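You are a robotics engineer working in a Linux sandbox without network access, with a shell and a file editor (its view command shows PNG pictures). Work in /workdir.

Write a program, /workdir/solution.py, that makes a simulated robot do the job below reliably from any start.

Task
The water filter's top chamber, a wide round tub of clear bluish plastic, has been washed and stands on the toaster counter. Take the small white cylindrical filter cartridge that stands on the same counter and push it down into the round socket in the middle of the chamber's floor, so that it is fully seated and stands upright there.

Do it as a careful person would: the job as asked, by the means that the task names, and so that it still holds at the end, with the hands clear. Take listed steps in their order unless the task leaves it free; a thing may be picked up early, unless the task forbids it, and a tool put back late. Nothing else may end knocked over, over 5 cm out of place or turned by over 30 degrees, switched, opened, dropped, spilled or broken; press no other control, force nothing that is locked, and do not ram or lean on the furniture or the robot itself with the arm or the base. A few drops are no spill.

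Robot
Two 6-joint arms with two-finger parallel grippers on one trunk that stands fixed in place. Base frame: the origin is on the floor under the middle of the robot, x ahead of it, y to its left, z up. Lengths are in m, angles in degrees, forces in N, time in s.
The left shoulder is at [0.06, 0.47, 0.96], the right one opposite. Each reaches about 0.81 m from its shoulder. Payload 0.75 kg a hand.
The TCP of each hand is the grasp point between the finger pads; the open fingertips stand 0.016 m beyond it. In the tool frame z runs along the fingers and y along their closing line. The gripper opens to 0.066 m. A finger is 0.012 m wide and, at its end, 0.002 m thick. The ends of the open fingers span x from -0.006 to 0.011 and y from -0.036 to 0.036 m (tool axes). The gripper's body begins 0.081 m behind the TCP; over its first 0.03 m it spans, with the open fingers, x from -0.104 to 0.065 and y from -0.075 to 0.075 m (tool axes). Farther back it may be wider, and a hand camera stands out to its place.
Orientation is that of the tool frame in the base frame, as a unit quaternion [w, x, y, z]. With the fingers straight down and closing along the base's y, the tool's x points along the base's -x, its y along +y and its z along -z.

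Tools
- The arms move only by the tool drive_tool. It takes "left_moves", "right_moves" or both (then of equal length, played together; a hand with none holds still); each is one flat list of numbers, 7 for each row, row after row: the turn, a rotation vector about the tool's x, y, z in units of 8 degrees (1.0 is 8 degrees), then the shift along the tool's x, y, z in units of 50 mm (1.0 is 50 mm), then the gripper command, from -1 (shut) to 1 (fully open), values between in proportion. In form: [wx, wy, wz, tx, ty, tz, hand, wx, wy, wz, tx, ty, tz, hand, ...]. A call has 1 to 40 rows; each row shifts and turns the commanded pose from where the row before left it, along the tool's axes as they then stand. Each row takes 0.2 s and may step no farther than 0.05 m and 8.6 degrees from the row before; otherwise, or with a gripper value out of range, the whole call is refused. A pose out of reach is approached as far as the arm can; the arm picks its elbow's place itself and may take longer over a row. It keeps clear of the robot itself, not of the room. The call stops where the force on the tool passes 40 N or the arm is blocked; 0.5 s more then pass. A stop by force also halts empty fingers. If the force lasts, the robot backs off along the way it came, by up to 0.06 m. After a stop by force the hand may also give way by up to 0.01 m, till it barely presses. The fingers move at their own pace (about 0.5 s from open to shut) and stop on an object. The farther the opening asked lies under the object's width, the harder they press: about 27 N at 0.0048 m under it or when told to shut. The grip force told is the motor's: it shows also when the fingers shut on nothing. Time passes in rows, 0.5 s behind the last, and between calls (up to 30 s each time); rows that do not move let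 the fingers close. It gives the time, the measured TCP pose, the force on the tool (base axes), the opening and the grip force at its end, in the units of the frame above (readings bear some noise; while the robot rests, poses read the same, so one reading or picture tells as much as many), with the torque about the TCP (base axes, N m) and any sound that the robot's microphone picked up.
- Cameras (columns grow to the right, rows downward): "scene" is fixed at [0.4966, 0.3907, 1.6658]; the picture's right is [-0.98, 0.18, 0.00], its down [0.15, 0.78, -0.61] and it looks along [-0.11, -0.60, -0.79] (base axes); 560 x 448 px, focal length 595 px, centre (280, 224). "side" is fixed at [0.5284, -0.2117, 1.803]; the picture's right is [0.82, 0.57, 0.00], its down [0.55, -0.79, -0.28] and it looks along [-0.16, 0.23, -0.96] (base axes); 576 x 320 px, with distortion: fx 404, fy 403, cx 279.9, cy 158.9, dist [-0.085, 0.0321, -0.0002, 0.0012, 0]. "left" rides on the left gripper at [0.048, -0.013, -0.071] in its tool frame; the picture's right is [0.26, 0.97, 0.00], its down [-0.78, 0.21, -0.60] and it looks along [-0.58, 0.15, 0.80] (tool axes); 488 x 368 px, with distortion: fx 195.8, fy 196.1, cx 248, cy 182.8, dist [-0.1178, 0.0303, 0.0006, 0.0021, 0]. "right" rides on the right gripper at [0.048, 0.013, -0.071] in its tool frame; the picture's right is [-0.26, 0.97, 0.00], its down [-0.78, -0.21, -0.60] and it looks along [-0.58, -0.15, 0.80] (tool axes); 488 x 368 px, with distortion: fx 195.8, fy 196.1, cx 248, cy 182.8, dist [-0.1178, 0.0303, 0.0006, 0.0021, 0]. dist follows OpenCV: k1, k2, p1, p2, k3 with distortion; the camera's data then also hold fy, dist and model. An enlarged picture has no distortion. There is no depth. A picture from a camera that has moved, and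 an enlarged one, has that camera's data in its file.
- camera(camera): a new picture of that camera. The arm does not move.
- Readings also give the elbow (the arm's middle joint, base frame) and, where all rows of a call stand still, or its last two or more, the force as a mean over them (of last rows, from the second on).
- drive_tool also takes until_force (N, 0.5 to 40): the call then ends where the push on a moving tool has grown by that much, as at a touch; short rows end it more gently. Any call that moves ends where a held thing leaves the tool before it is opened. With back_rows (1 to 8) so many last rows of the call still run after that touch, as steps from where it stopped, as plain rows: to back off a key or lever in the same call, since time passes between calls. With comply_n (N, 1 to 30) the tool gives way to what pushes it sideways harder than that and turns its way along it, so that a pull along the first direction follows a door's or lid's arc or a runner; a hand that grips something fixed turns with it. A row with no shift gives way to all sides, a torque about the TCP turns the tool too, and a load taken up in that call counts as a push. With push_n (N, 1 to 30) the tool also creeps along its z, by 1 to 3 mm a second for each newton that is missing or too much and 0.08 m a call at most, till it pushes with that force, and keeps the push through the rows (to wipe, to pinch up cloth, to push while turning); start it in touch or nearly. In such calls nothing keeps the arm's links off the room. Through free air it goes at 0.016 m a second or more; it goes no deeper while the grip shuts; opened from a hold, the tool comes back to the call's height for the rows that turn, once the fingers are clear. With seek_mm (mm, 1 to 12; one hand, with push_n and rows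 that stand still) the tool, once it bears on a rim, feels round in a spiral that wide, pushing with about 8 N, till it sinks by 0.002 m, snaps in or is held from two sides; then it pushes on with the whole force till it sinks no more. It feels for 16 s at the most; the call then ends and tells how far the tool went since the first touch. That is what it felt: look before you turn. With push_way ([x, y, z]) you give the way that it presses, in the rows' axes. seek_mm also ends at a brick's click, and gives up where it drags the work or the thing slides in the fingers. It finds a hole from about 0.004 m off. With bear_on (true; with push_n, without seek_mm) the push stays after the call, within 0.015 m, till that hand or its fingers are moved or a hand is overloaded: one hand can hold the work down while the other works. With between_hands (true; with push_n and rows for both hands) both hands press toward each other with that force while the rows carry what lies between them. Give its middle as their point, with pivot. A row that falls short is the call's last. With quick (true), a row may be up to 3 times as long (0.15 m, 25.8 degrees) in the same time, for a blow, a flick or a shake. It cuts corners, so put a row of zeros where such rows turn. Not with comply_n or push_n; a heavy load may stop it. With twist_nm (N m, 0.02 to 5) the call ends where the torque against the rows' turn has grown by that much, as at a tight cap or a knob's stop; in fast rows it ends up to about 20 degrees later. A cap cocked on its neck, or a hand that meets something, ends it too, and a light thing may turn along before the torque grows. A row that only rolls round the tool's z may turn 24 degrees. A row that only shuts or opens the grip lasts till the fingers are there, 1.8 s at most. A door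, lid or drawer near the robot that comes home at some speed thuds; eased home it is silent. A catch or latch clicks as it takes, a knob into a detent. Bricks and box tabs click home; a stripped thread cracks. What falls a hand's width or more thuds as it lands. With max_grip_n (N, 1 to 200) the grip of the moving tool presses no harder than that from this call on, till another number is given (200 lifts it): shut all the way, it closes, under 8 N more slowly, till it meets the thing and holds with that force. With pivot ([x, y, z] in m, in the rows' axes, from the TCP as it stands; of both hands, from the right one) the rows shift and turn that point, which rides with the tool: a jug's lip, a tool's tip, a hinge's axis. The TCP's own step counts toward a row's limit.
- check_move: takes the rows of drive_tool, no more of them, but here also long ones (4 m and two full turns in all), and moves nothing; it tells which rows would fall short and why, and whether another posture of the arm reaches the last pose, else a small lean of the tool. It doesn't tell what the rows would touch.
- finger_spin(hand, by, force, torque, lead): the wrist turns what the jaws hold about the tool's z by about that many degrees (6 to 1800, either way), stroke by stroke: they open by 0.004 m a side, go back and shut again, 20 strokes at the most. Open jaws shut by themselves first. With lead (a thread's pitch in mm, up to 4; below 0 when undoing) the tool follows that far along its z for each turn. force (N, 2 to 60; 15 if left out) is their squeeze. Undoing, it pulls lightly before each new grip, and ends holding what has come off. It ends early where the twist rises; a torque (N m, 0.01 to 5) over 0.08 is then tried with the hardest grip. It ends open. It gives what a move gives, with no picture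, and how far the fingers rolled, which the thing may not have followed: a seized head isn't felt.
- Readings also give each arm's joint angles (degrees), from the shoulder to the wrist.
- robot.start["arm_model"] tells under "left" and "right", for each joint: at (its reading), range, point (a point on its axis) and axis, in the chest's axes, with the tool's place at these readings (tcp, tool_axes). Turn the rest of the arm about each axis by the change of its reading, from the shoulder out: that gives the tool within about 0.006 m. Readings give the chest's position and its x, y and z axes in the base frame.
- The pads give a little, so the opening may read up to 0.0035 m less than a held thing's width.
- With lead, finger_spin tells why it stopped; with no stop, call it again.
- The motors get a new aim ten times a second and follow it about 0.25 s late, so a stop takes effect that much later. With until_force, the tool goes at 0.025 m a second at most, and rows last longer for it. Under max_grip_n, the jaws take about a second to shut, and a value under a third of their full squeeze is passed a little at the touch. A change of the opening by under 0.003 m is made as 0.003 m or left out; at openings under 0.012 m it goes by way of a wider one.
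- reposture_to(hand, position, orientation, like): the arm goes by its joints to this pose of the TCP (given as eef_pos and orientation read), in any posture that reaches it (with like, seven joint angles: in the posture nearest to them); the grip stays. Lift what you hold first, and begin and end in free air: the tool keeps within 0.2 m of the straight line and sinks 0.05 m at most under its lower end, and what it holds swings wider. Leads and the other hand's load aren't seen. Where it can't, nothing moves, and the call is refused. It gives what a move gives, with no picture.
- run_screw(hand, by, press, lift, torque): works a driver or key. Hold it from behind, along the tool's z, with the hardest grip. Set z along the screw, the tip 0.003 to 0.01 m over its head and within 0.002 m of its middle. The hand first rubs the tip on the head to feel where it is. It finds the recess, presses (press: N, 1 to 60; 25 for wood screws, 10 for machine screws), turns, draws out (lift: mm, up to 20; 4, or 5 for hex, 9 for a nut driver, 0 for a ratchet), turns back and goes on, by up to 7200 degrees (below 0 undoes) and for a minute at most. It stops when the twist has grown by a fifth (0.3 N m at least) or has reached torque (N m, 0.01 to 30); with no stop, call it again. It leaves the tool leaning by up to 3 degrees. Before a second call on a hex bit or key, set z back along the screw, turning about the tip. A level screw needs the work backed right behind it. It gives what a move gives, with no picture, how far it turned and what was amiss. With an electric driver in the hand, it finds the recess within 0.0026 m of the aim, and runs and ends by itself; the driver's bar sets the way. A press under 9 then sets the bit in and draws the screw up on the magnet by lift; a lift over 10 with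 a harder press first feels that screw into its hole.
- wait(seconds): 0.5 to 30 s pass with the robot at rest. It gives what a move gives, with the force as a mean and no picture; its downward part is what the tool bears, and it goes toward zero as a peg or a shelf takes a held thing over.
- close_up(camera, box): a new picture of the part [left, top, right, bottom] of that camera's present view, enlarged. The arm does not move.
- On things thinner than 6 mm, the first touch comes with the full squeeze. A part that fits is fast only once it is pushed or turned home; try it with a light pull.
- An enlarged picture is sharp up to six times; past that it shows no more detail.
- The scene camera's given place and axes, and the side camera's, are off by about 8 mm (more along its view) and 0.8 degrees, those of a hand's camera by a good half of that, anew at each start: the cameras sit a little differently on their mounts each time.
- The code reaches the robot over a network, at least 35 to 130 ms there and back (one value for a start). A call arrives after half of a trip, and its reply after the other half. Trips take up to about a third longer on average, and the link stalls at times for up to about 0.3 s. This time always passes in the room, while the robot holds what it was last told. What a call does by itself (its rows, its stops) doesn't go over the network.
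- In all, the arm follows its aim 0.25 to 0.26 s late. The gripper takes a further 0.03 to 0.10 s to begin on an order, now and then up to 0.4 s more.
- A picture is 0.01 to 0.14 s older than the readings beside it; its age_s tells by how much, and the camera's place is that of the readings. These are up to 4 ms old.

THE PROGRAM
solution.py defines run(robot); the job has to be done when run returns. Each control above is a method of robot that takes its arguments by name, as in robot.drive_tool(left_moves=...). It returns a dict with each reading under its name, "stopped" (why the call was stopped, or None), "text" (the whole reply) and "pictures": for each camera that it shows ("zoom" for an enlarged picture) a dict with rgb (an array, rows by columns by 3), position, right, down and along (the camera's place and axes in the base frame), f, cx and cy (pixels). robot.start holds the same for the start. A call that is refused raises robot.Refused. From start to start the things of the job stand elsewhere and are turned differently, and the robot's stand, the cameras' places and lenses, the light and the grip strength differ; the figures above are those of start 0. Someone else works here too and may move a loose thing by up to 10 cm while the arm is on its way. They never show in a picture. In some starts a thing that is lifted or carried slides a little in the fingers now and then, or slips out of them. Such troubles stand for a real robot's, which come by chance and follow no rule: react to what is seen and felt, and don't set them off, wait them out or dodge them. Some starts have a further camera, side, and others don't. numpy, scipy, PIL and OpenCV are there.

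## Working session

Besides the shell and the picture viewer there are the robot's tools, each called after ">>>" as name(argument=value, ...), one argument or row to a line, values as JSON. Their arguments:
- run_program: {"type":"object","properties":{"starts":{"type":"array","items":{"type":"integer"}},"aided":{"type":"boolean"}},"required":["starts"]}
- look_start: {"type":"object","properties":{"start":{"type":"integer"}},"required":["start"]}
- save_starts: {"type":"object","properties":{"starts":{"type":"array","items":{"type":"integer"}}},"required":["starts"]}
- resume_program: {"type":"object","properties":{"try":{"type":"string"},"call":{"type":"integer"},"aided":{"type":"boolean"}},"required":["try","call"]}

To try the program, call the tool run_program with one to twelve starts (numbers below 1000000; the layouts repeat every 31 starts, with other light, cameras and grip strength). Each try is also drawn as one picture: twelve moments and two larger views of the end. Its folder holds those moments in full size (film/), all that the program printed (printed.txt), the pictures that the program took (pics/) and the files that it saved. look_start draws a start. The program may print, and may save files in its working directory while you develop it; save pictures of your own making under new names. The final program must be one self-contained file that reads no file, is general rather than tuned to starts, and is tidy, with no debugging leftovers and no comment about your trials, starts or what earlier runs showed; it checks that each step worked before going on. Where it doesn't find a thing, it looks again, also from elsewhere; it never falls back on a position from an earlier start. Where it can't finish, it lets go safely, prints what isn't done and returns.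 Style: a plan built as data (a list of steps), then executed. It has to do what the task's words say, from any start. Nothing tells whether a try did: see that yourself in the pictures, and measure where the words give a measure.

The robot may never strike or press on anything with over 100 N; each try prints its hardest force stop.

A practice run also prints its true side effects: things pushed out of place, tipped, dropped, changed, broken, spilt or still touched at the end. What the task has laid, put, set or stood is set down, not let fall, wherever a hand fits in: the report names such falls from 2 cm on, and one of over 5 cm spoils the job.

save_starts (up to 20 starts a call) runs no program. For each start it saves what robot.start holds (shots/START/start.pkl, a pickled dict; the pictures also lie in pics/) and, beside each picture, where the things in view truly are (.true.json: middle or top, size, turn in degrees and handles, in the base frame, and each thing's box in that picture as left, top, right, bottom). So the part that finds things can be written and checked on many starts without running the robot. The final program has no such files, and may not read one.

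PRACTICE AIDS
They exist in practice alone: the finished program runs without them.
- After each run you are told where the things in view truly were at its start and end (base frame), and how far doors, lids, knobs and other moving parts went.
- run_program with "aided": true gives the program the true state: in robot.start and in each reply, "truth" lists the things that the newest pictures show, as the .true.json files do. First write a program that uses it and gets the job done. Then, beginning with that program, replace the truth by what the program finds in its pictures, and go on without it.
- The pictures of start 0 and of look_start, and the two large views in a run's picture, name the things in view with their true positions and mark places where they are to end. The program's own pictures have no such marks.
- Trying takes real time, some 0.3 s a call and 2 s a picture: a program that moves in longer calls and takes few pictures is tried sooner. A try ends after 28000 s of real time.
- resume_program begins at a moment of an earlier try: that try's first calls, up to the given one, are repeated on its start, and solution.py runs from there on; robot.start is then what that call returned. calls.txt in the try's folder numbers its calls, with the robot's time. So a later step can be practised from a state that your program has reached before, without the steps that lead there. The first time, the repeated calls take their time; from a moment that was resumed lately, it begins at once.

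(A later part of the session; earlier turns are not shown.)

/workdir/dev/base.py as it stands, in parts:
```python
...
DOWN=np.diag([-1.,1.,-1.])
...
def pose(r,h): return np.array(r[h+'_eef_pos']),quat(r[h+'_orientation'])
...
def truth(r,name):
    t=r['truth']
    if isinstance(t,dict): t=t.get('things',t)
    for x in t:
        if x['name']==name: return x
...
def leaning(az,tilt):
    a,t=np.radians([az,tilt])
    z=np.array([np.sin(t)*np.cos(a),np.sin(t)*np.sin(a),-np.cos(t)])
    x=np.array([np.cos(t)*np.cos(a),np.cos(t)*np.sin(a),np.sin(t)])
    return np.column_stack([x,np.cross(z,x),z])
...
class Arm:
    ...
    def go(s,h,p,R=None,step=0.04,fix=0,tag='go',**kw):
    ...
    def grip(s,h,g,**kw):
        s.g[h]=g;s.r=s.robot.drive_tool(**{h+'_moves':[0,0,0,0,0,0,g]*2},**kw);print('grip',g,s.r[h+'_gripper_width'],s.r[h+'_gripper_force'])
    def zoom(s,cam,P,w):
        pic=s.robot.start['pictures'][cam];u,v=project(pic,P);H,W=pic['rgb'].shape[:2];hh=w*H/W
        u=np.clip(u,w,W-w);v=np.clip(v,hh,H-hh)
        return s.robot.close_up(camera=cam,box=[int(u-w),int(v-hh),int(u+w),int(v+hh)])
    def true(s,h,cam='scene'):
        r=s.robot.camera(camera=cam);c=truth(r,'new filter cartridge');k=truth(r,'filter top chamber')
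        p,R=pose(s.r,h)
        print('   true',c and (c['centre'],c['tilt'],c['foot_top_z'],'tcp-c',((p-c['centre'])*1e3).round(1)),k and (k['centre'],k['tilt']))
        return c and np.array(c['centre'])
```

```bash
cd /workdir; cut -c1-220 $(ls -d runs/* | tail -1)/printed.txt | head -48
```

```text
go t 2.7 [0.2828 0.4515 1.1182] err [ 2.8  1.5 -1.8] [-0.7  0.7 -0.2] D 0.423 F [10.6, -1.2, 8.8] w 0.0659  
go t 7.5 [ 0.4656 -0.2629  1.1052] err [ 1.6  0.7 -4.8] [-0.1  1.   0.2] D 0.410 F [13.7, 3.0, 6.3] w 0.0659  
go t 8.9 [ 0.5359 -0.1999  1.0139] err [-3.1 -2.4  3.9] [ 0.3 -0.   0. ] D 0.432 F [-14.1, -7.1, -1.2] w 0.0659  
go t 9.8 [ 0.5389 -0.1967  1.0101] err [-0.1  0.8  0.1] [ 0.1 -0.2  0.2] D 0.434 F [-13.7, -7.7, -1.8] w 0.0659  
go t 11.4 [ 0.5688 -0.1711  0.9834] err [-0.2 -0.1  2.4] [ 0.  -0.2 -0.1] D 0.460 F [-15.6, -7.0, -0.1] w 0.0659  
go t 12.3 [ 0.5703 -0.1702  0.9816] err [1.3 0.8 0.6] [ 0.  -0.2 -0.1] D 0.461 F [-16.3, -5.0, 0.2] w 0.0659  
go t 13.1 [ 0.57   -0.1698  0.9819] err [1.  1.2 0.9] [ 0.2 -0.2  0.1] D 0.461 F [-3.9, -1.4, 2.8] w 0.0659  
   true ([0.481, -0.143, 0.947], 0, [0.91, 0.985], 'tcp-c', array([ 89. , -26.8,  34.9])) ([0.56, 0.01, 0.955], 0)
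grip -1 0.0 25.6
   true ([0.481, -0.143, 0.947], 0, [0.91, 0.985], 'tcp-c', array([ 89. , -28. ,  33.7])) ([0.56, 0.01, 0.955], 0)
go t 16.9 [ 0.5703 -0.1717  1.0069] err [  1.3  -0.7 -23.1] [-0.9  1.9 -0.3] D 0.475 F [-1.3, -2.0, -10.3] w 0.0  
   true ([0.481, -0.143, 0.947], 0, [0.91, 0.985], 'tcp-c', array([ 89.3, -28.7,  59.9])) ([0.56, 0.01, 0.955], 0)
go t 18.9 [ 0.5244 -0.208   1.1001] err [ 0.4  2.7 10.1] [ 0.5 -1.5  0.4] D 0.458 F [15.5, 7.8, 3.5] w 0.0  
   true ([0.481, -0.143, 0.947], 0, [0.91, 0.985], 'tcp-c', array([ 43.4, -65. , 153.1])) ([0.56, 0.01, 0.955], 0)
go t 21.8 [ 0.5338 -0.0282  1.11  ] err [-3.2 -5.5 10. ] [ 0.  -0.6 -0.3] D 0.557 F [-19.8, -15.6, -9.2] w 0.0  
go t 22.6 [ 0.5374 -0.0234  1.0997] err [ 0.4 -0.7 -0.3] [-0.2  0.1 -0. ] D 0.560 F [-18.4, -14.2, -9.0] w 0.0  
   true ([0.481, -0.143, 0.947], 0, [0.91, 0.985], 'tcp-c', array([ 56.4, 119.6, 152.7])) ([0.56, 0.01, 0.955], 0)
go t 25.0 [ 0.5504 -0.004   1.0384] err [1.9 2.3 8.4] [ 0.5 -0.3 -0. ] D 0.553 F [5.3, 3.6, 6.9] w 0.0  
go t 25.9 [ 0.5485 -0.005   1.0251] err [ 0.   1.3 -4.9] [0.1 0.1 0. ] D 0.548 F [8.1, 5.8, 5.5] w 0.0  
   true ([0.481, -0.143, 0.947], 0, [0.91, 0.985], 'tcp-c', array([ 67.5, 138. ,  78.1])) ([0.56, 0.01, 0.955], 0)
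go t 29.4 [0.5745 0.05   1.0323] err [-53.  -98.  -30.8] [-0.3  0.5  0.1] D 0.605 F [-13.2, -11.9, -2.0] w 0.0  
go t 30.3 [0.5746 0.0503 1.0352] err [-52.9 -97.7 -27.9] [-0.2  0.3 -0. ] D 0.605 F [-12.1, -11.9, -1.3] w 0.0  
   true ([0.481, -0.143, 0.947], 0, [0.91, 0.985], 'tcp-c', array([ 93.6, 193.3,  88.2])) ([0.56, 0.01, 0.955], 0)
go t 31.3 [0.5747 0.0505 1.0362] err [ -78.9 -152.8  -34. ] [-0.1  0.3  0.1] D 0.606 F [-8.4, -8.0, -0.1] w 0.0  
go t 32.1 [0.5747 0.0506 1.0363] err [ -78.9 -152.7  -33.9] [-0.1  0.3  0.1] D 0.606 F [-7.6, -8.4, -0.4] w 0.0  
   true ([0.481, -0.143, 0.947], 0, [0.91, 0.985], 'tcp-c', array([ 93.7, 193.6,  89.3])) ([0.56, 0.01, 0.955], 0)
go t 33.1 [0.5741 0.0519 1.0365] err [ -79.6 -151.7  -32.8] [0.  0.1 0.1] D 0.606 F [2.3, 0.2, 3.5] w 0.0  
go t 34.0 [0.5742 0.0518 1.0351] err [ -79.5 -151.8  -34.2] [-0.1  0.3  0.1] D 0.606 F [1.7, 1.0, 3.3] w 0.0  
   true ([0.481, -0.143, 0.947], 0, [0.91, 0.985], 'tcp-c', array([ 93.2, 194.8,  88.1])) ([0.56, 0.01, 0.955], 0)
go t 35.1 [0.5744 0.0525 1.0372] err [ -78.8 -152.3  -26.9] [ 0.3 -0.2  0.1] D 0.605 F [1.8, 0.5, 3.2] w 0.0  
go t 36.0 [0.5743 0.0525 1.0343] err [ -78.9 -152.3  -29.8] [0.1 0.1 0. ] D 0.606 F [-9.2, -7.8, -0.7] w 0.0  
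   true ([0.481, -0.143, 0.947], 0, [0.91, 0.985], 'tcp-c', array([ 93.3, 195.5,  87.3])) ([0.56, 0.01, 0.955], 0)
go t 37.0 [0.5742 0.0526 1.0344] err [ -79.1 -152.9  -22.9] [0.1 0.2 0.2] D 0.606 F [-10.1, -9.7, -1.0] w 0.0  
go t 37.8 [0.5739 0.0534 1.0348] err [ -79.4 -152.1  -22.5] [ 0.1 -0.   0.2] D 0.606 F [-2.4, -2.6, 2.4] w 0.0  
   true ([0.481, -0.143, 0.947], 0, [0.91, 0.985], 'tcp-c', array([ 92.9, 196.4,  87.8])) ([0.56, 0.01, 0.955], 0)
go t 38.8 [0.5739 0.0534 1.0347] err [ -79.  -153.   -18.1] [ 0.1 -0.   0.2] D 0.606 F [-4.7, -6.0, 0.9] w 0.0  
go t 39.7 [0.5732 0.0543 1.0348] err [ -79.7 -152.1  -18. ] [0.1 0.  0.3] D 0.606 F [0.0, -2.3, 3.8] w 0.0  
   true ([0.481, -0.143, 0.947], 0, [0.91, 0.985], 'tcp-c', array([ 92.2, 197.3,  87.8])) ([0.56, 0.01, 0.955], 0)
go t 40.7 [0.5732 0.0544 1.0346] err [ -79.  -152.9  -13.2] [ 0.1 -0.   0.2] D 0.606 F [-0.3, -1.2, 3.3] w 0.0  
   true ([0.481, -0.143, 0.947], 0, [0.91, 0.985], 'tcp-c', array([ 92.2, 197.4,  87.6])) ([0.56, 0.01, 0.955], 0)
go t 41.7 [0.5744 0.0549 1.0248] err [ -77.8 -152.5  -17.8] [-0.6  0.3 -0.3] D 0.606 F [1.2, -0.8, -0.8] w 0.0  
   true ([0.481, -0.143, 0.947], 0, [0.91, 0.985], 'tcp-c', array([ 93.4, 197.9,  77.8])) ([0.56, 0.01, 0.955], 0)
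go t 42.7 [0.5751 0.0554 1.0166] err [ -78.3 -152.5  -11.2] [-1.1  0.7 -0.4] D 0.606 F [2.1, 0.1, -1.9] w 0.0  
   true ([0.481, -0.143, 0.947], 0, [0.91, 0.985], 'tcp-c', array([ 94.1, 198.4,  69.6])) ([0.56, 0.01, 0.955], 0)
go t 44.6 [0.5748 0.057  0.9946] err [ -0.3   1.6 -10. ] [-0.7  0.7 -0.2] D 0.600 F [29.4, 26.4, 3.3] w 0.0  

   true ([0.481, -0.143, 0.947], 0, [0.91, 0.985], 'tcp-c', array([ 93.8, 200. ,  47.6])) ([0.566, 0.017, 0.955], 0)
go t 46.7 [0.5754 0.058  0.9735] err [ 0.6  1.  -9.1] [-0.4  0.6 -0.1] D 0.595 F [28.4, 25.6, 5.7] w 0.0  
```

```bash
cd /workdir; cat dev/base.py > solution.py; cat >> solution.py <<'E'
def run(robot):
    A=Arm(robot);r=robot.start;h='right'
    c=np.array(truth(r,'new filter cartridge')['centre']);s=np.array(truth(r,'filter cartridge socket')['top'])
    c[2]=0.91
    A.go('left',np.array([0.28,0.45,1.12]),DOWN)
    az=lambda p:np.degrees(np.arctan2(p[1]+0.47,p[0]-0.06))+11
    R=leaning(az(c),52);u=np.array([R[0,2],R[1,2],0]);u/=np.linalg.norm(u)
    def pics(P):
        robot.camera(camera=h);A.zoom('side',P,60)
    A.go(h,c-0.14*u+[0,0,0.2],R)
    for i in range(2):
        c=A.true(h,'side');c[2]=0.91
        A.go(h,c-0.04*u+[0,0,0.11],R,fix=1)
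    A.go(h,c+[0,0,0.071],R,fix=2,step=0.01);pics(c+[0,0,0.07]);A.true(h,'side')
    A.grip(h,-1);A.true(h,'side')
    if A.r['right_gripper_width']<0.01: return
    A.go(h,c+[0,0,0.12],R,step=0.01);A.true(h,'side')
    A.go(h,c-0.06*u+[0,0,0.18],R,step=0.02);A.true(h,'side')
    R=leaning(az(s),52);u=np.array([R[0,2],R[1,2],0]);u/=np.linalg.norm(u)
    s[2]=0.91
    A.go(h,s-0.04*u+[0,0,0.19],R,step=0.02,fix=1);A.true(h,'side')
    A.go(h,s-0.02*u+[0,0,0.12],R,step=0.01,fix=1)
    for z in (0.075,0.072,0.07,0.066,0.06,0.055,0.05,0.045,0.04):
        c=A.true(h,'side');p,_=pose(A.r,h)
        A.go(h,p+s+[0,0,z]-c,R,step=0.005,fix=1 if z>0.05 else 0)
    pics(s+[0,0,0.05])
    for i in range(8):
        A.true(h,'side');p,_=pose(A.r,h)
        A.go(h,p-[0,0,0.012],R,step=0.004);print([l for l in A.r['text'].split('\n') if not l.startswith(('left','right','chest','time'))])
        if A.r['stopped']: break
    A.true(h,'side');pics(s+[0,0,0.05])
    A.go(h,p+[0,0,0.05],R,step=0.01);A.true(h,'side')
    A.grip(h,0);pics(s+[0,0,0.05]);A.true(h,'side')
    A.go(h,s-0.02*u+[0,0,0.24],R,step=0.02);pics(s+[0,0,0.05])
E
```

```text
(no output)
```

>>> run_program(
  starts=[7],
  aided=true,
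)

```text
start 7: the program ran to its end; ended at 64 s after 79 calls; force stops 1, the hardest at 40 N; side effects: filter cartridge was not pressed home; picture: runs/006_start7/film.png
truly, at the start (base frame, m): new filter cartridge middle [0.569, -0.171, 0.947], turned 4.0 degrees; filter cartridge socket top [0.56, 0.01, 0.918], turned 180.0 degrees; filter top chamber middle [0.56, 0.01, 0.955], turned 180.0 degrees; microwave drink button middle [0.58, 0.325, 1.045], slid to -0.0 (shut 0.0, open 0.002)
truly, at the end (base frame, m): new filter cartridge middle [0.507, -0.023, 0.935], turned -160.0 degrees; filter cartridge socket top [0.56, 0.01, 0.918], turned 180.0 degrees; filter top chamber middle [0.56, 0.01, 0.955], turned 180.0 degrees; toaster cancel button middle [0.701, 0.166, 0.995], slid to -0.0 (shut 0.0, open 0.002); toaster shade dial middle [0.697, 0.202, 0.96], turned to 100.0 degrees (shut 0.0, open 200.0); microwave popcorn button middle [0.58, 0.377, 1.045], slid to -0.0 (shut 0.0, open 0.002); microwave one minute button middle [0.58, 0.377, 1.021], slid to -0.0 (shut 0.0, open 0.002); microwave potato button middle [0.58, 0.351, 1.045], slid to -0.0 (shut 0.0, open 0.002); microwave two minute button middle [0.58, 0.351, 1.021], slid to -0.0 (shut 0.0, open 0.002); microwave drink button middle [0.58, 0.325, 1.045], slid to -0.0 (shut 0.0, open 0.002); toaster lever middle [0.787, 0.202, 1.027], slid to -0.0 (shut 0.0, open 0.055); microwave three minute button middle [0.58, 0.325, 1.021], slid to -0.0 (shut 0.0, open 0.002); microwave six minute button middle [0.58, 0.325, 0.998], slid to -0.0 (shut 0.0, open 0.002); microwave plus sixty seconds button middle [0.58, 0.325, 0.974], slid to -0.0 (shut 0.0, open 0.002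); microwave door middle [0.592, 0.594, 0.995], turned to 0.0 degrees (shut 0.0, open 92.0); lid middle [0.86, 0.082, 0.956], turned -175.0 degrees
truly, parts that move: microwave drink button slides from 0 (shut) to 2 (open) mm: -0 at the start, -0 to -0 on the way, -0 at the end; microwave door turns from 0 (shut) to 92 (open) degrees: 0 at the start, 0 to 0 on the way, 0 at the end; microwave door release button slides from 0 (shut) to 2 (open) mm: -0 at the start, -0 to -0 on the way, -0 at the end; cutlery drawer slides from 0 (shut) to 417 (open) mm: 0 at the start, 0 to 0 on the way, 0 at the end; toaster cancel button slides from 0 (shut) to 2 (open) mm: -0 at the start, -0 to -0 on the way, -0 at the end; toaster shade dial turns from 0 (shut) to 200 (open) degrees: 100 at the start, 100 to 100 on the way, 100 at the end; toaster lever slides from 0 (shut) to 55 (open) mm: -0 at the start, -0 to -0 on the way, -0 at the end; microwave plus sixty seconds button slides from 0 (shut) to 2 (open) mm: -0 at the start, -0 to -0 on the way, -0 at the end
1, [0.918, 0.994], 'tcp-c', array([ 0.1,  9.4, 35.4])) ([0.56, 0.01, 0.955], 0)
go t 48.5 [0.5614 0.0187 0.9914] err [ 0.3  0.3 12. ] [ 0.5 -0.8  0.2] D 0.565 F [-2.7, -3.1, 10.0] w 0.0181  
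[]
   true ([0.562, 0.01, 0.956], 1, [0.918, 0.994], 'tcp-c', array([-0.6,  8.7, 35.4])) ([0.56, 0.01, 0.955], 0)
go t 50.3 [0.5625 0.0201 0.9911] err [ 1.1  1.4 11.7] [ 1.1 -1.2 -0. ] D 0.564 F [12.2, 10.0, 19.3] w 0.0181  
[]
   true ([0.563, 0.011, 0.956], 0, [0.918, 0.993], 'tcp-c', array([-0.5,  9.1, 35.1])) ([0.56, 0.01, 0.955], 0)
go t 51.9 [0.5623 0.0201 0.9911] err [-0.2  0.  12. ] [ 1.1 -1.2 -0. ] D 0.564 F [-13.6, -10.2, 12.3] w 0.0181  
[]
   true ([0.563, 0.011, 0.956], 0, [0.918, 0.993], 'tcp-c', array([-0.7,  9.1, 35.1])) ([0.56, 0.01, 0.955], 0)
go t 53.5 [0.5626 0.0203 0.9909] err [ 0.3  0.2 11.8] [ 0.7 -0.8  0.1] D 0.566 F [-18.9, -16.1, 14.7] w 0.0181  
[]
   true ([0.563, 0.011, 0.956], 1, [0.918, 0.993], 'tcp-c', array([-0.4,  9.3, 34.9])) ([0.56, 0.01, 0.955], 0)
go t 55.1 [0.5628 0.0205 0.9908] err [ 0.2  0.2 11.9] [ 0.6 -0.5  0. ] D 0.567 F [4.8, 2.8, 29.4] w 0.0181  
[]
   true ([0.563, 0.011, 0.956], 1, [0.918, 0.993], 'tcp-c', array([-0.2,  9.5, 34.8])) ([0.56, 0.01, 0.955], 0)
go t 56.7 [0.5633 0.0212 0.9905] err [ 0.5  0.7 11.7] [ 1.1 -0.5 -0.2] D 0.567 F [3.5, 1.4, 35.5] w 0.0181  
[]
   true ([0.563, 0.012, 0.956], 1, [0.918, 0.994], 'tcp-c', array([ 0.3,  9.2, 34.5])) ([0.56, 0.01, 0.955], 0)
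go t 58.2 [0.5631 0.0216 0.9915] err [-0.2  0.4 13. ] [ 1.2 -0.6 -0.3] D 0.567 F [4.5, 4.2, 2.0] w 0.0181 stopped in row 4 (right hand): the force on the tool passed its limit at 40 N (the readings are from after the stop); the commanded pose is now the measured one 
['stops so far: 1, the hardest at 40 N', 'stopped in row 4 (right hand): the force on the tool passed its limit at 40 N (the readings are from after the stop); the commanded pose is now the measured one']
   true ([0.563, 0.012, 0.956], 1, [0.918, 0.994], 'tcp-c', array([ 0.1,  9.6, 35.5])) ([0.561, 0.01, 0.955], 0)
go t 60.3 [0.5617 0.0198 1.0443] err [-1.6 -1.4  3.8] [ 0.2 -0.4  0. ] D 0.584 F [-25.4, -22.8, -10.0] w 0.0181  
   true ([0.562, 0.01, 1.008], 2, [0.97, 1.047], 'tcp-c', array([-0.3,  9.8, 36.3])) ([0.561, 0.01, 0.955], 0)
grip 0 0.0329 0.0
   true ([0.507, -0.023, 0.935], 88, [0.903, 0.967], 'tcp-c', array([ 54.7,  43.3, 111.7])) ([0.56, 0.01, 0.955], 0)
go t 64.0 [ 0.5491 -0.0064  1.1397] err [  0.6  -0.1 -10.3] [-0.5  0.5 -0.1] D 0.604 F [-13.9, -11.5, -8.4] w 0.0329
```

```bash
cd /workdir; cut -c1-220 $(ls -d runs/* | tail -1)/printed.txt | head -48
```

```text
go t 2.7 [0.2828 0.4515 1.1182] err [ 2.8  1.5 -1.8] [-0.7  0.7 -0.2] D 0.423 F [10.6, -1.2, 8.8] w 0.0659  
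go t 7.5 [ 0.4656 -0.2629  1.1052] err [ 1.6  0.7 -4.8] [-0.1  1.   0.2] D 0.410 F [13.7, 3.0, 6.3] w 0.0659  
   true ([0.569, -0.171, 0.947], 0, [0.91, 0.985], 'tcp-c', array([-103.4,  -91.9,  158.2])) ([0.56, 0.01, 0.955], 0)
go t 9.1 [ 0.5356 -0.1996  1.024 ] err [-3.4 -2.1  4. ] [ 0.4 -0.   0.1] D 0.436 F [-14.3, -7.1, -1.7] w 0.0659  
go t 9.9 [ 0.5394 -0.197   1.0209] err [0.4 0.5 0.9] [-0.  -0.2 -0.3] D 0.438 F [-12.8, -6.9, -1.5] w 0.0659  
   true ([0.569, -0.171, 0.947], 0, [0.91, 0.985], 'tcp-c', array([-29.6, -26. ,  73.9])) ([0.56, 0.01, 0.955], 0)
go t 10.9 [ 0.5399 -0.1966  1.0205] err [0.9 0.9 0.5] [-0.1 -0.4 -0.1] D 0.439 F [-13.2, -4.5, -0.2] w 0.0659  
go t 11.8 [ 0.5401 -0.1962  1.021 ] err [1.1 1.3 1. ] [ 0.  -0.4 -0. ] D 0.439 F [-6.1, -1.4, 0.4] w 0.0659  
go t 13.6 [ 0.5666 -0.1747  0.9803] err [-2.4 -3.7 -0.7] [-0.1  0.6  0.1] D 0.458 F [-15.4, -6.5, 1.4] w 0.0659  
go t 14.5 [ 0.5692 -0.1708  0.9797] err [ 0.2  0.2 -1.3] [ 0.1 -0.   0.2] D 0.460 F [-14.5, -7.5, 0.6] w 0.0659  
go t 15.3 [ 0.5698 -0.1704  0.9803] err [ 0.8  0.6 -0.7] [ 0.1 -0.1  0.2] D 0.460 F [-14.9, -7.3, -0.8] w 0.0659  
   true ([0.569, -0.171, 0.947], 0, [0.91, 0.985], 'tcp-c', array([ 0.8,  0.6, 33.3])) ([0.56, 0.01, 0.955], 0)
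grip -1 0.0181 33.4
   true ([0.569, -0.173, 0.948], 2, [0.91, 0.986], 'tcp-c', array([ 1.5,  4.5, 34.3])) ([0.56, 0.01, 0.955], 0)
go t 19.0 [ 0.5688 -0.1706  1.0057] err [ -0.2   0.4 -24.3] [-1.1  2.3  0. ] D 0.476 F [-3.1, -0.7, -10.9] w 0.0181  
   true ([0.566, -0.177, 0.971], 3, [0.933, 1.01], 'tcp-c', array([ 2.8,  6.4, 34.7])) ([0.56, 0.01, 0.955], 0)
go t 21.0 [ 0.5263 -0.2097  1.0982] err [2.3 1.  8.2] [ 0.3 -1.2 -0. ] D 0.458 F [17.1, 8.9, 1.5] w 0.0181  
   true ([0.524, -0.215, 1.063], 1, [1.025, 1.101], 'tcp-c', array([ 2.3,  5.3, 35.2])) ([0.56, 0.01, 0.955], 0)
go t 23.8 [ 0.5328 -0.0277  1.1126] err [-4.2 -5.  12.6] [ 0.1 -1.  -0.3] D 0.563 F [-20.5, -17.1, -12.8] w 0.0181  
go t 24.6 [ 0.5362 -0.0216  1.101 ] err [-0.8  1.1  1. ] [-0.1  0.3  0. ] D 0.567 F [-22.0, -17.0, -12.6] w 0.0181  
   true ([0.536, -0.03, 1.065], 1, [1.027, 1.103], 'tcp-c', array([ 0.2,  8.4, 36. ])) ([0.56, 0.01, 0.955], 0)
go t 27.0 [ 0.551  -0.0057  1.0354] err [2.5 0.6 5.4] [ 0.6 -0.2 -0. ] D 0.557 F [4.7, 3.5, 7.1] w 0.0181  
go t 27.9 [ 0.5489 -0.0061  1.0271] err [ 0.4  0.2 -2.9] [-0.1  0.1  0. ] D 0.554 F [7.5, 6.1, 5.7] w 0.0181  
   true ([0.548, -0.015, 0.991], 1, [0.953, 1.029], 'tcp-c', array([ 0.9,  8.9, 36.1])) ([0.56, 0.01, 0.955], 0)
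go t 29.9 [0.5599 0.0177 1.0179] err [-1.  -1.2 -3.2] [-0.5  0.2 -0.1] D 0.575 F [-24.1, -21.5, -7.8] w 0.0181  
go t 30.7 [0.5612 0.0192 1.0213] err [0.3 0.3 0.2] [-0.3  0.  -0.1] D 0.577 F [-24.6, -22.4, -8.8] w 0.0181  
   true ([0.561, 0.01, 0.986], 1, [0.948, 1.024], 'tcp-c', array([ 0.2,  9.2, 35.3])) ([0.56, 0.01, 0.955], 0)
go t 31.8 [0.5616 0.0216 1.0192] err [1.4 2.4 1.9] [ 0.4 -0.2  0. ] D 0.576 F [-1.1, -1.1, 1.6] w 0.0181  
go t 32.8 [0.5594 0.0203 1.0065] err [ -0.8   1.1 -10.8] [-0.4  0.6  0.3] D 0.573 F [15.5, 14.0, 4.2] w 0.0181  
   true ([0.559, 0.011, 0.97], 2, [0.932, 1.008], 'tcp-c', array([ 0.4,  9.3, 36.5])) ([0.56, 0.01, 0.955], 0)
go t 34.1 [0.5598 0.0188 1.0079] err [-0.6 -0.5 -8.6] [-0.6  0.7  0. ] D 0.574 F [-12.2, -11.0, -9.3] w 0.0181  
go t 35.2 [0.5604 0.0191 1.0108] err [-0.  -0.2 -5.7] [-0.5  0.4  0. ] D 0.574 F [-2.5, -0.9, -6.5] w 0.0181  
   true ([0.56, 0.01, 0.975], 1, [0.937, 1.013], 'tcp-c', array([ 0.4,  9.1, 35.8])) ([0.56, 0.01, 0.955], 0)
go t 36.2 [0.5624 0.0197 1.0092] err [ 2.   0.6 -2.6] [ 0.1 -0.  -0.4] D 0.574 F [27.3, 23.0, 3.2] w 0.0181  
go t 37.0 [0.5607 0.02   1.0133] err [0.3 0.9 1.5] [ 0.4 -0.2  0.1] D 0.573 F [25.9, 22.4, 2.8] w 0.0181  
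   true ([0.561, 0.011, 0.977], 1, [0.939, 1.015], 'tcp-c', array([-0.3,  9. , 36.3])) ([0.56, 0.01, 0.955], 0)
go t 38.2 [0.5592 0.0181 1.0046] err [-0.5 -0.9 -1.7] [-0.1  0.2  0.2] D 0.570 F [26.4, 23.6, 1.8] w 0.0181  
go t 39.1 [0.559  0.0179 1.0049] err [-0.7 -1.1 -1.4] [-0.2  0.3  0.3] D 0.570 F [-5.1, -5.8, -9.8] w 0.0181  
   true ([0.559, 0.009, 0.969], 1, [0.931, 1.007], 'tcp-c', array([ 0. ,  8.9, 35.9])) ([0.56, 0.01, 0.955], 0)
go t 40.1 [0.5607 0.019  1.0073] err [0.7 0.1 6.4] [ 0.2 -0.5 -0.1] D 0.570 F [22.4, 18.7, 1.9] w 0.0181  
go t 41.1 [0.5601 0.0198 1.0054] err [0.1 0.9 4.5] [ 0.5 -0.2 -0.2] D 0.570 F [17.4, 14.5, 2.2] w 0.0181  
   true ([0.56, 0.011, 0.969], 1, [0.931, 1.007], 'tcp-c', array([ 0.1,  8.8, 36.4])) ([0.56, 0.01, 0.955], 0)
go t 42.3 [0.5595 0.0187 0.9996] err [-0.6 -0.1  3.2] [ 0.  -0.2 -0.2] D 0.568 F [18.8, 16.3, 4.8] w 0.0181  
   true ([0.559, 0.01, 0.964], 1, [0.926, 1.002], 'tcp-c', array([ 0.5,  8.7, 35.6])) ([0.56, 0.01, 0.955], 0)
go t 43.6 [0.5595 0.0188 0.9959] err [-1.   0.1  5.3] [ 0.2 -0.4  0. ] D 0.566 F [-15.9, -13.1, -5.5] w 0.0181  
   true ([0.559, 0.01, 0.96], 1, [0.922, 0.998], 'tcp-c', array([ 0.5,  8.8, 35.9])) ([0.56, 0.01, 0.955], 0)
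go t 45.0 [0.5603 0.0198 0.9974] err [-0.2  1.  11.5] [ 0.8 -0.7  0.3] D 0.566 F [5.9, 5.3, 6.1] w 0.0181  
   true ([0.561, 0.011, 0.961], 1, [0.923, 0.999], 'tcp-c', array([-0.7,  8.8, 36.4])) ([0.56, 0.01, 0.955], 0)
```

```bash
cd /workdir; sed -n 49,54p runs/006_start7/printed.txt | cut -c1-200; sed -n 48,76p runs/006_start7/calls.txt | tr '\n' ';'; cat dev/base.py > solution.py; cat >> solution.py <<'E'
def run(robot):
    A=Arm(robot);r=robot.start;h='right';A.g[h]=-1
    print(r['text'][-300:])
    A.r=robot.wait(seconds=0.5)
    p,R=pose(A.r,h);A.true(h,'side')
    A.grip(h,0);A.true(h,'side')
    A.go(h,p+[-0.02,-0.025,0.13],R,step=0.02);A.true(h,'side');A.zoom('side',np.array([.56,.01,.95]),45);A.zoom('scene',np.array([.56,.01,.95]),47)
E
```

```text
go t 46.9 [0.5611 0.0184 0.9914] err [ 0.8 -1.4  6. ] [ 0.3 -0.5 -0.1] D 0.565 F [3.8, 3.1, 7.3] w 0.0181  
[]
   true ([0.561, 0.009, 0.956], 1, [0.918, 0.994], 'tcp-c', array([ 0.1,  9.4, 35.4])) ([0.56, 0.01, 0.955], 0)
go t 48.5 [0.5614 0.0187 0.9914] err [ 0.3  0.3 12. ] [ 0.5 -0.8  0.2] D 0.565 F [-2.7, -3.1, 10.0] w 0.0181  
[]
   true ([0.562, 0.01, 0.956], 1, [0.918, 0.994], 'tcp-c', array([-0.6,  8.7, 35.4])) ([0.56, 0.01, 0.955], 0)
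48 43.7 s camera;49 45.0 s drive_tool;50 45.1 s camera;51 45.3 s close_up;52 45.4 s camera;53 46.9 s drive_tool;54 47.0 s camera;55 48.5 s drive_tool;56 48.6 s camera;57 50.3 s drive_tool;58 50.4 s camera;59 51.9 s drive_tool;60 52.0 s camera;61 53.5 s drive_tool;62 53.6 s camera;63 55.1 s drive_tool;64 55.2 s camera;65 56.7 s drive_tool;66 56.8 s camera;67 58.2 s drive_tool;68 58.3 s camera;69 58.5 s camera;70 58.6 s close_up;71 60.3 s drive_tool;72 60.4 s camera;73 61.7 s drive_tool;74 61.9 s camera;75 62.0 s close_up;76 62.1 s camera;
```

>>> resume_program(
  try="006_start7",
  call=68,
  aided=true,
)

```text
start 7: the program crashed; ended at 63 s after 7 calls; force stops 1, the hardest at 40 N; side effects: none; picture: runs/007_start7/film.png
truly, at the start (base frame, m): new filter cartridge middle [0.569, -0.171, 0.947], turned 4.0 degrees; filter cartridge socket top [0.56, 0.01, 0.918], turned 180.0 degrees; filter top chamber middle [0.56, 0.01, 0.955], turned 180.0 degrees; microwave drink button middle [0.58, 0.325, 1.045], slid to -0.0 (shut 0.0, open 0.002)
truly, at the end (base frame, m): new filter cartridge middle [0.561, 0.011, 0.955], turned 14.0 degrees; filter cartridge socket top [0.561, 0.01, 0.918], turned 180.0 degrees; filter top chamber middle [0.561, 0.01, 0.955], turned 180.0 degrees; toaster cancel button middle [0.701, 0.166, 0.995], slid to -0.0 (shut 0.0, open 0.002); toaster shade dial middle [0.697, 0.202, 0.96], turned to 100.0 degrees (shut 0.0, open 200.0); microwave popcorn button middle [0.58, 0.377, 1.045], slid to -0.0 (shut 0.0, open 0.002); toaster lever middle [0.787, 0.202, 1.027], slid to -0.0 (shut 0.0, open 0.055); microwave one minute button middle [0.58, 0.377, 1.021], slid to -0.0 (shut 0.0, open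 0.002); microwave potato button middle [0.58, 0.351, 1.045], slid to -0.0 (shut 0.0, open 0.002); microwave two minute button middle [0.58, 0.351, 1.021], slid to -0.0 (shut 0.0, open 0.002); microwave four minute button middle [0.58, 0.377, 0.998], slid to -0.0 (shut 0.0, open 0.002); microwave drink button middle [0.58, 0.325, 1.045], slid to -0.0 (shut 0.0, open 0.002); microwave five minute button middle [0.58, 0.351, 0.998], slid to -0.0 (shut 0.0, open 0.002); microwave three minute button middle [0.58, 0.325, 1.021], slid to -0.0 (shut 0.0, open 0.002); microwave plus ten seconds button middle [0.58, 0.377, 0.974], slid to -0.0 (shut 0.0, open 0.002); microwave six minute button middle [0.58, 0.325, 0.998], slid to -0.0 (shut 0.0, open 0.002)
truly, parts that move: microwave drink button slides from 0 (shut) to 2 (open) mm: -0 at the start, -0 to -0 on the way, -0 at the end; microwave door turns from 0 (shut) to 92 (open) degrees: 0 at the start, 0 to 0 on the way, 0 at the end; microwave door release button slides from 0 (shut) to 2 (open) mm: -0 at the start, -0 to -0 on the way, -0 at the end; cutlery drawer slides from 0 (shut) to 417 (open) mm: 0 at the start, 0 to 0 on the way, 0 at the end; toaster cancel button slides from 0 (shut) to 2 (open) mm: -0 at the start, -0 to -0 on the way, -0 at the end; toaster shade dial turns from 0 (shut) to 200 (open) degrees: 100 at the start, 100 to 100 on the way, 100 at the end; toaster lever slides from 0 (shut) to 55 (open) mm: -0 at the start, -0 to -0 on the way, -0 at the end; microwave popcorn button slides from 0 (shut) to 2 (open) mm: -0 at the start, -0 to -0 on the way, -0 at the end
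taken
   true ([0.563, 0.012, 0.956], 1, [0.918, 0.994], 'tcp-c', array([ 0. ,  9.6, 35.4])) ([0.561, 0.01, 0.955], 0)
grip 0 0.0329 0.2
   true ([0.563, 0.012, 0.955], 0, [0.918, 0.993], 'tcp-c', array([ 0. ,  9.6, 36.5])) ([0.561, 0.01, 0.955], 0)
go t 63.1 [0.5452 0.0003 1.098 ] err [  2.2   3.7 -23.4] [-1.1  1.3  0.1] D 0.585 F [-3.9, -3.0, -10.3] w 0.0329  
   true ([0.561, 0.011, 0.955], 0, [0.918, 0.993], 'tcp-c', array([-15.8, -10.7, 143. ])) ([0.561, 0.01, 0.955], 0)
Traceback (most recent call last):
  File "solution.py", line 86, in run
    A.go(h,p+[-0.02,-0.025,0.13],R,step=0.02);A.true(h,'side');A.zoom('side',np.array([.56,.01,.95]),45);A.zoom('scene',np.array([.56,.01,.95]),47)
                                                                                                         ~~~~~~^^^^^^^^^^^^^^^^^^^^^^^^^^^^^^^^^^^^
  File "solution.py", line 72, in zoom
    pic=s.robot.start['pictures'][cam];u,v=project(pic,P);H,W=pic['rgb'].shape[:2];hh=w*H/W
        ~~~~~~~~~~~~~~~~~~~~~~~~~^^^^^
KeyError: 'scene'
```

>>> resume_program(
  try="006_start7",
  call=54,
  aided=true,
)

```text
start 7: the program crashed; ended at 52 s after 7 calls; force stops 0; side effects: none; picture: runs/008_start7/film.png
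truly, at the start (base frame, m): new filter cartridge middle [0.569, -0.171, 0.947], turned 4.0 degrees; filter cartridge socket top [0.56, 0.01, 0.918], turned 180.0 degrees; filter top chamber middle [0.56, 0.01, 0.955], turned 180.0 degrees; microwave drink button middle [0.58, 0.325, 1.045], slid to -0.0 (shut 0.0, open 0.002)
truly, at the end (base frame, m): new filter cartridge middle [0.558, 0.008, 0.955], turned 13.0 degrees; filter cartridge socket top [0.56, 0.01, 0.918], turned 180.0 degrees; filter top chamber middle [0.56, 0.01, 0.955], turned 180.0 degrees; toaster cancel button middle [0.701, 0.166, 0.995], slid to -0.0 (shut 0.0, open 0.002); toaster shade dial middle [0.697, 0.202, 0.96], turned to 100.0 degrees (shut 0.0, open 200.0); toaster lever middle [0.787, 0.202, 1.027], slid to -0.0 (shut 0.0, open 0.055); microwave one minute button middle [0.58, 0.377, 1.021], slid to -0.0 (shut 0.0, open 0.002); microwave two minute button middle [0.58, 0.351, 1.021], slid to -0.0 (shut 0.0, open 0.002); microwave four minute button middle [0.58, 0.377, 0.998], slid to -0.0 (shut 0.0, open 0.002); microwave drink button middle [0.58, 0.325, 1.045], slid to -0.0 (shut 0.0, open 0.002); microwave five minute button middle [0.58, 0.351, 0.998], slid to -0.0 (shut 0.0, open 0.002); microwave three minute button middle [0.58, 0.325, 1.021], slid to -0.0 (shut 0.0, open 0.002); microwave plus ten seconds button middle [0.58, 0.377, 0.974], slid to -0.0 (shut 0.0, open 0.002); microwave six minute button middle [0.58, 0.325, 0.998], slid to -0.0 (shut 0.0, open 0.002); microwave plus thirty seconds button middle [0.58, 0.351, 0.974], slid to -0.0 (shut 0.0, open 0.002); cutlery drawer middle [0.629, -0.048, 0.75], slid to 0.0 (shut 0.0, open 0.417)
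truly, parts that move: microwave drink button slides from 0 (shut) to 2 (open) mm: -0 at the start, -0 to -0 on the way, -0 at the end; microwave door turns from 0 (shut) to 92 (open) degrees: 0 at the start, 0 to 0 on the way, 0 at the end; microwave door release button slides from 0 (shut) to 2 (open) mm: -0 at the start, -0 to -0 on the way, -0 at the end; cutlery drawer slides from 0 (shut) to 417 (open) mm: 0 at the start, 0 to 0 on the way, 0 at the end; toaster cancel button slides from 0 (shut) to 2 (open) mm: -0 at the start, -0 to -0 on the way, -0 at the end; toaster shade dial turns from 0 (shut) to 200 (open) degrees: 100 at the start, 100 to 100 on the way, 100 at the end; toaster lever slides from 0 (shut) to 55 (open) mm: -0 at the start, -0 to -0 on the way, -0 at the end; microwave one minute button slides from 0 (shut) to 2 (open) mm: -0 at the start, -0 to -0 on the way, -0 at the end
taken
   true ([0.561, 0.01, 0.956], 1, [0.918, 0.994], 'tcp-c', array([ 0.1,  8.4, 35.4])) ([0.56, 0.01, 0.955], 0)
grip 0 0.0332 0.7
   true ([0.561, 0.01, 0.955], 0, [0.918, 0.993], 'tcp-c', array([ 0.1,  8.2, 32.9])) ([0.56, 0.01, 0.955], 0)
go t 51.8 [ 0.5444 -0.0027  1.0899] err [  3.3   3.9 -31.5] [-2.  2. -0.] D 0.584 F [-3.4, -2.8, -10.4] w 0.0332  
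   true ([0.558, 0.008, 0.955], 0, [0.918, 0.993], 'tcp-c', array([-13.6, -10.7, 134.9])) ([0.56, 0.01, 0.955], 0)
Traceback (most recent call last):
  File "solution.py", line 86, in run
    A.go(h,p+[-0.02,-0.025,0.13],R,step=0.02);A.true(h,'side');A.zoom('side',np.array([.56,.01,.95]),45);A.zoom('scene',np.array([.56,.01,.95]),47)
                                                                                                         ~~~~~~^^^^^^^^^^^^^^^^^^^^^^^^^^^^^^^^^^^^
  File "solution.py", line 72, in zoom
    pic=s.robot.start['pictures'][cam];u,v=project(pic,P);H,W=pic['rgb'].shape[:2];hh=w*H/W
        ~~~~~~~~~~~~~~~~~~~~~~~~~^^^^^
KeyError: 'scene'
```

```bash
cd /workdir; cat dev/base.py > solution.py; cat >> solution.py <<'E'
def run(robot):
    A=Arm(robot);r=robot.start;h='right';A.g[h]=-1
    A.r=robot.wait(seconds=0.5)
    p,R=pose(A.r,h);A.true(h,'side')
    A.grip(h,0.6);A.true(h,'side')
    A.go(h,p+[-0.0,-0.0,0.06],R,step=0.02);A.true(h,'side')
    A.go(h,p+[-0.04,-0.045,0.13],R,step=0.02);A.true(h,'side')
E
```

```text
(no output)
```

>>> resume_program(
  try="006_start7",
  call=50,
  aided=true,
)

```text
start 7: the program ran to its end; ended at 51 s after 8 calls; force stops 0; side effects: none; picture: runs/009_start7/film.png
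truly, at the start (base frame, m): new filter cartridge middle [0.569, -0.171, 0.947], turned 4.0 degrees; filter cartridge socket top [0.56, 0.01, 0.918], turned 180.0 degrees; filter top chamber middle [0.56, 0.01, 0.955], turned 180.0 degrees; microwave drink button middle [0.58, 0.325, 1.045], slid to -0.0 (shut 0.0, open 0.002)
truly, at the end (base frame, m): new filter cartridge middle [0.56, 0.011, 0.955], turned 15.0 degrees; filter cartridge socket top [0.56, 0.01, 0.918], turned 180.0 degrees; filter top chamber middle [0.56, 0.01, 0.955], turned 180.0 degrees; toaster cancel button middle [0.701, 0.166, 0.995], slid to -0.0 (shut 0.0, open 0.002); toaster shade dial middle [0.697, 0.202, 0.96], turned to 100.0 degrees (shut 0.0, open 200.0); microwave one minute button middle [0.58, 0.377, 1.021], slid to -0.0 (shut 0.0, open 0.002); microwave potato button middle [0.58, 0.351, 1.045], slid to -0.0 (shut 0.0, open 0.002); microwave two minute button middle [0.58, 0.351, 1.021], slid to -0.0 (shut 0.0, open 0.002); microwave four minute button middle [0.58, 0.377, 0.998], slid to -0.0 (shut 0.0, open 0.002); microwave drink button middle [0.58, 0.325, 1.045], slid to -0.0 (shut 0.0, open 0.002); microwave five minute button middle [0.58, 0.351, 0.998], slid to -0.0 (shut 0.0, open 0.002); microwave three minute button middle [0.58, 0.325, 1.021], slid to -0.0 (shut 0.0, open 0.002); microwave plus ten seconds button middle [0.58, 0.377, 0.974], slid to -0.0 (shut 0.0, open 0.002); microwave six minute button middle [0.58, 0.325, 0.998], slid to -0.0 (shut 0.0, open 0.002); microwave plus thirty seconds button middle [0.58, 0.351, 0.974], slid to -0.0 (shut 0.0, open 0.002); microwave stop button middle [0.58, 0.377, 0.946], slid to -0.0 (shut 0.0, open 0.002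)
truly, parts that move: microwave drink button slides from 0 (shut) to 2 (open) mm: -0 at the start, -0 to -0 on the way, -0 at the end; microwave door turns from 0 (shut) to 92 (open) degrees: 0 at the start, 0 to 0 on the way, 0 at the end; microwave door release button slides from 0 (shut) to 2 (open) mm: -0 at the start, -0 to -0 on the way, -0 at the end; cutlery drawer slides from 0 (shut) to 417 (open) mm: 0 at the start, 0 to 0 on the way, 0 at the end; toaster cancel button slides from 0 (shut) to 2 (open) mm: -0 at the start, -0 to -0 on the way, -0 at the end; toaster shade dial turns from 0 (shut) to 200 (open) degrees: 100 at the start, 100 to 100 on the way, 100 at the end; toaster lever slides from 0 (shut) to 55 (open) mm: -0 at the start, -0 to -0 on the way, -0 at the end; microwave plus sixty seconds button slides from 0 (shut) to 2 (open) mm: -0 at the start, -0 to -0 on the way, -0 at the end
   true ([0.561, 0.011, 0.961], 1, [0.923, 0.999], 'tcp-c', array([-0.8,  8.5, 35.5])) ([0.56, 0.01, 0.955], 0)
grip 0.6 0.0532 0.0
   true ([0.56, 0.011, 0.955], 0, [0.918, 0.993], 'tcp-c', array([ 0.3,  8.4, 41.1])) ([0.56, 0.01, 0.955], 0)
go t 49.3 [0.5603 0.019  1.0557] err [ 0.1 -0.5 -0.8] [-0.2 -0.1 -0.1] D 0.585 F [-25.3, -22.2, -9.9] w 0.0532  
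   true ([0.56, 0.011, 0.955], 0, [0.918, 0.993], 'tcp-c', array([  0.3,   8. , 100.7])) ([0.56, 0.01, 0.955], 0)
go t 51.1 [ 0.5248 -0.022   1.1091] err [  4.6   3.5 -17.4] [-0.9  1.1  0. ] D 0.563 F [19.8, 19.0, 7.7] w 0.0532  
   true ([0.56, 0.011, 0.955], 0, [0.918, 0.993], 'tcp-c', array([-35.2, -33. , 154.1])) ([0.56, 0.01, 0.955], 0)
```

>>> save_starts(
  starts=[31,32,33,34,35,36,37,38,39,40,41,42,43,44,45,46,47,48,49,50],
)

```text
shots/31: start.pkl, pics/000_scene.true.json, pics/000_right.true.json, pics/000_left.true.json, pics/000_side.true.json
shots/32: start.pkl, pics/000_scene.true.json, pics/000_right.true.json, pics/000_left.true.json, pics/000_side.true.json
shots/33: start.pkl, pics/000_scene.true.json, pics/000_right.true.json, pics/000_left.true.json, pics/000_side.true.json
shots/34: start.pkl, pics/000_scene.true.json, pics/000_right.true.json, pics/000_left.true.json, pics/000_side.true.json
shots/35: start.pkl, pics/000_scene.true.json, pics/000_right.true.json, pics/000_left.true.json, pics/000_side.true.json
shots/36: start.pkl, pics/000_scene.true.json, pics/000_right.true.json, pics/000_left.true.json, pics/000_side.true.json
shots/37: start.pkl, pics/000_scene.true.json, pics/000_right.true.json, pics/000_left.true.json, pics/000_side.true.json
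shots/38: start.pkl, pics/000_scene.true.json, pics/000_right.true.json, pics/000_left.true.json, pics/000_side.true.json
shots/39: start.pkl, pics/000_scene.true.json, pics/000_right.true.json, pics/000_left.true.json, pics/000_side.true.json
shots/40: start.pkl, pics/000_scene.true.json, pics/000_right.true.json, pics/000_left.true.json, pics/000_side.true.json
shots/41: start.pkl, pics/000_scene.true.json, pics/000_right.true.json, pics/000_left.true.json, pics/000_side.true.json
shots/42: start.pkl, pics/000_scene.true.json, pics/000_right.true.json, pics/000_left.true.json, pics/000_side.true.json
shots/43: start.pkl, pics/000_scene.true.json, pics/000_right.true.json, pics/000_left.true.json, pics/000_side.true.json
shots/44: start.pkl, pics/000_scene.true.json, pics/000_right.true.json, pics/000_left.true.json, pics/000_side.true.json
shots/45: start.pkl, pics/000_scene.true.json, pics/000_right.true.json, pics/000_left.true.json, pics/000_side.true.json
shots/46: start.pkl, pics/000_scene.true.json, pics/000_right.true.json, pics/000_left.true.json, pics/000_side.true.json
shots/47: start.pkl, pics/000_scene.true.json, pics/000_right.true.json, pics/000_left.true.json, pics/000_side.true.json
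shots/48: start.pkl, pics/000_scene.true.json, pics/000_right.true.json, pics/000_left.true.json, pics/000_side.true.json
shots/49: start.pkl, pics/000_scene.true.json, pics/000_right.true.json, pics/000_left.true.json, pics/000_side.true.json
shots/50: start.pkl, pics/000_scene.true.json, pics/000_right.true.json, pics/000_left.true.json, pics/000_side.true.json
```

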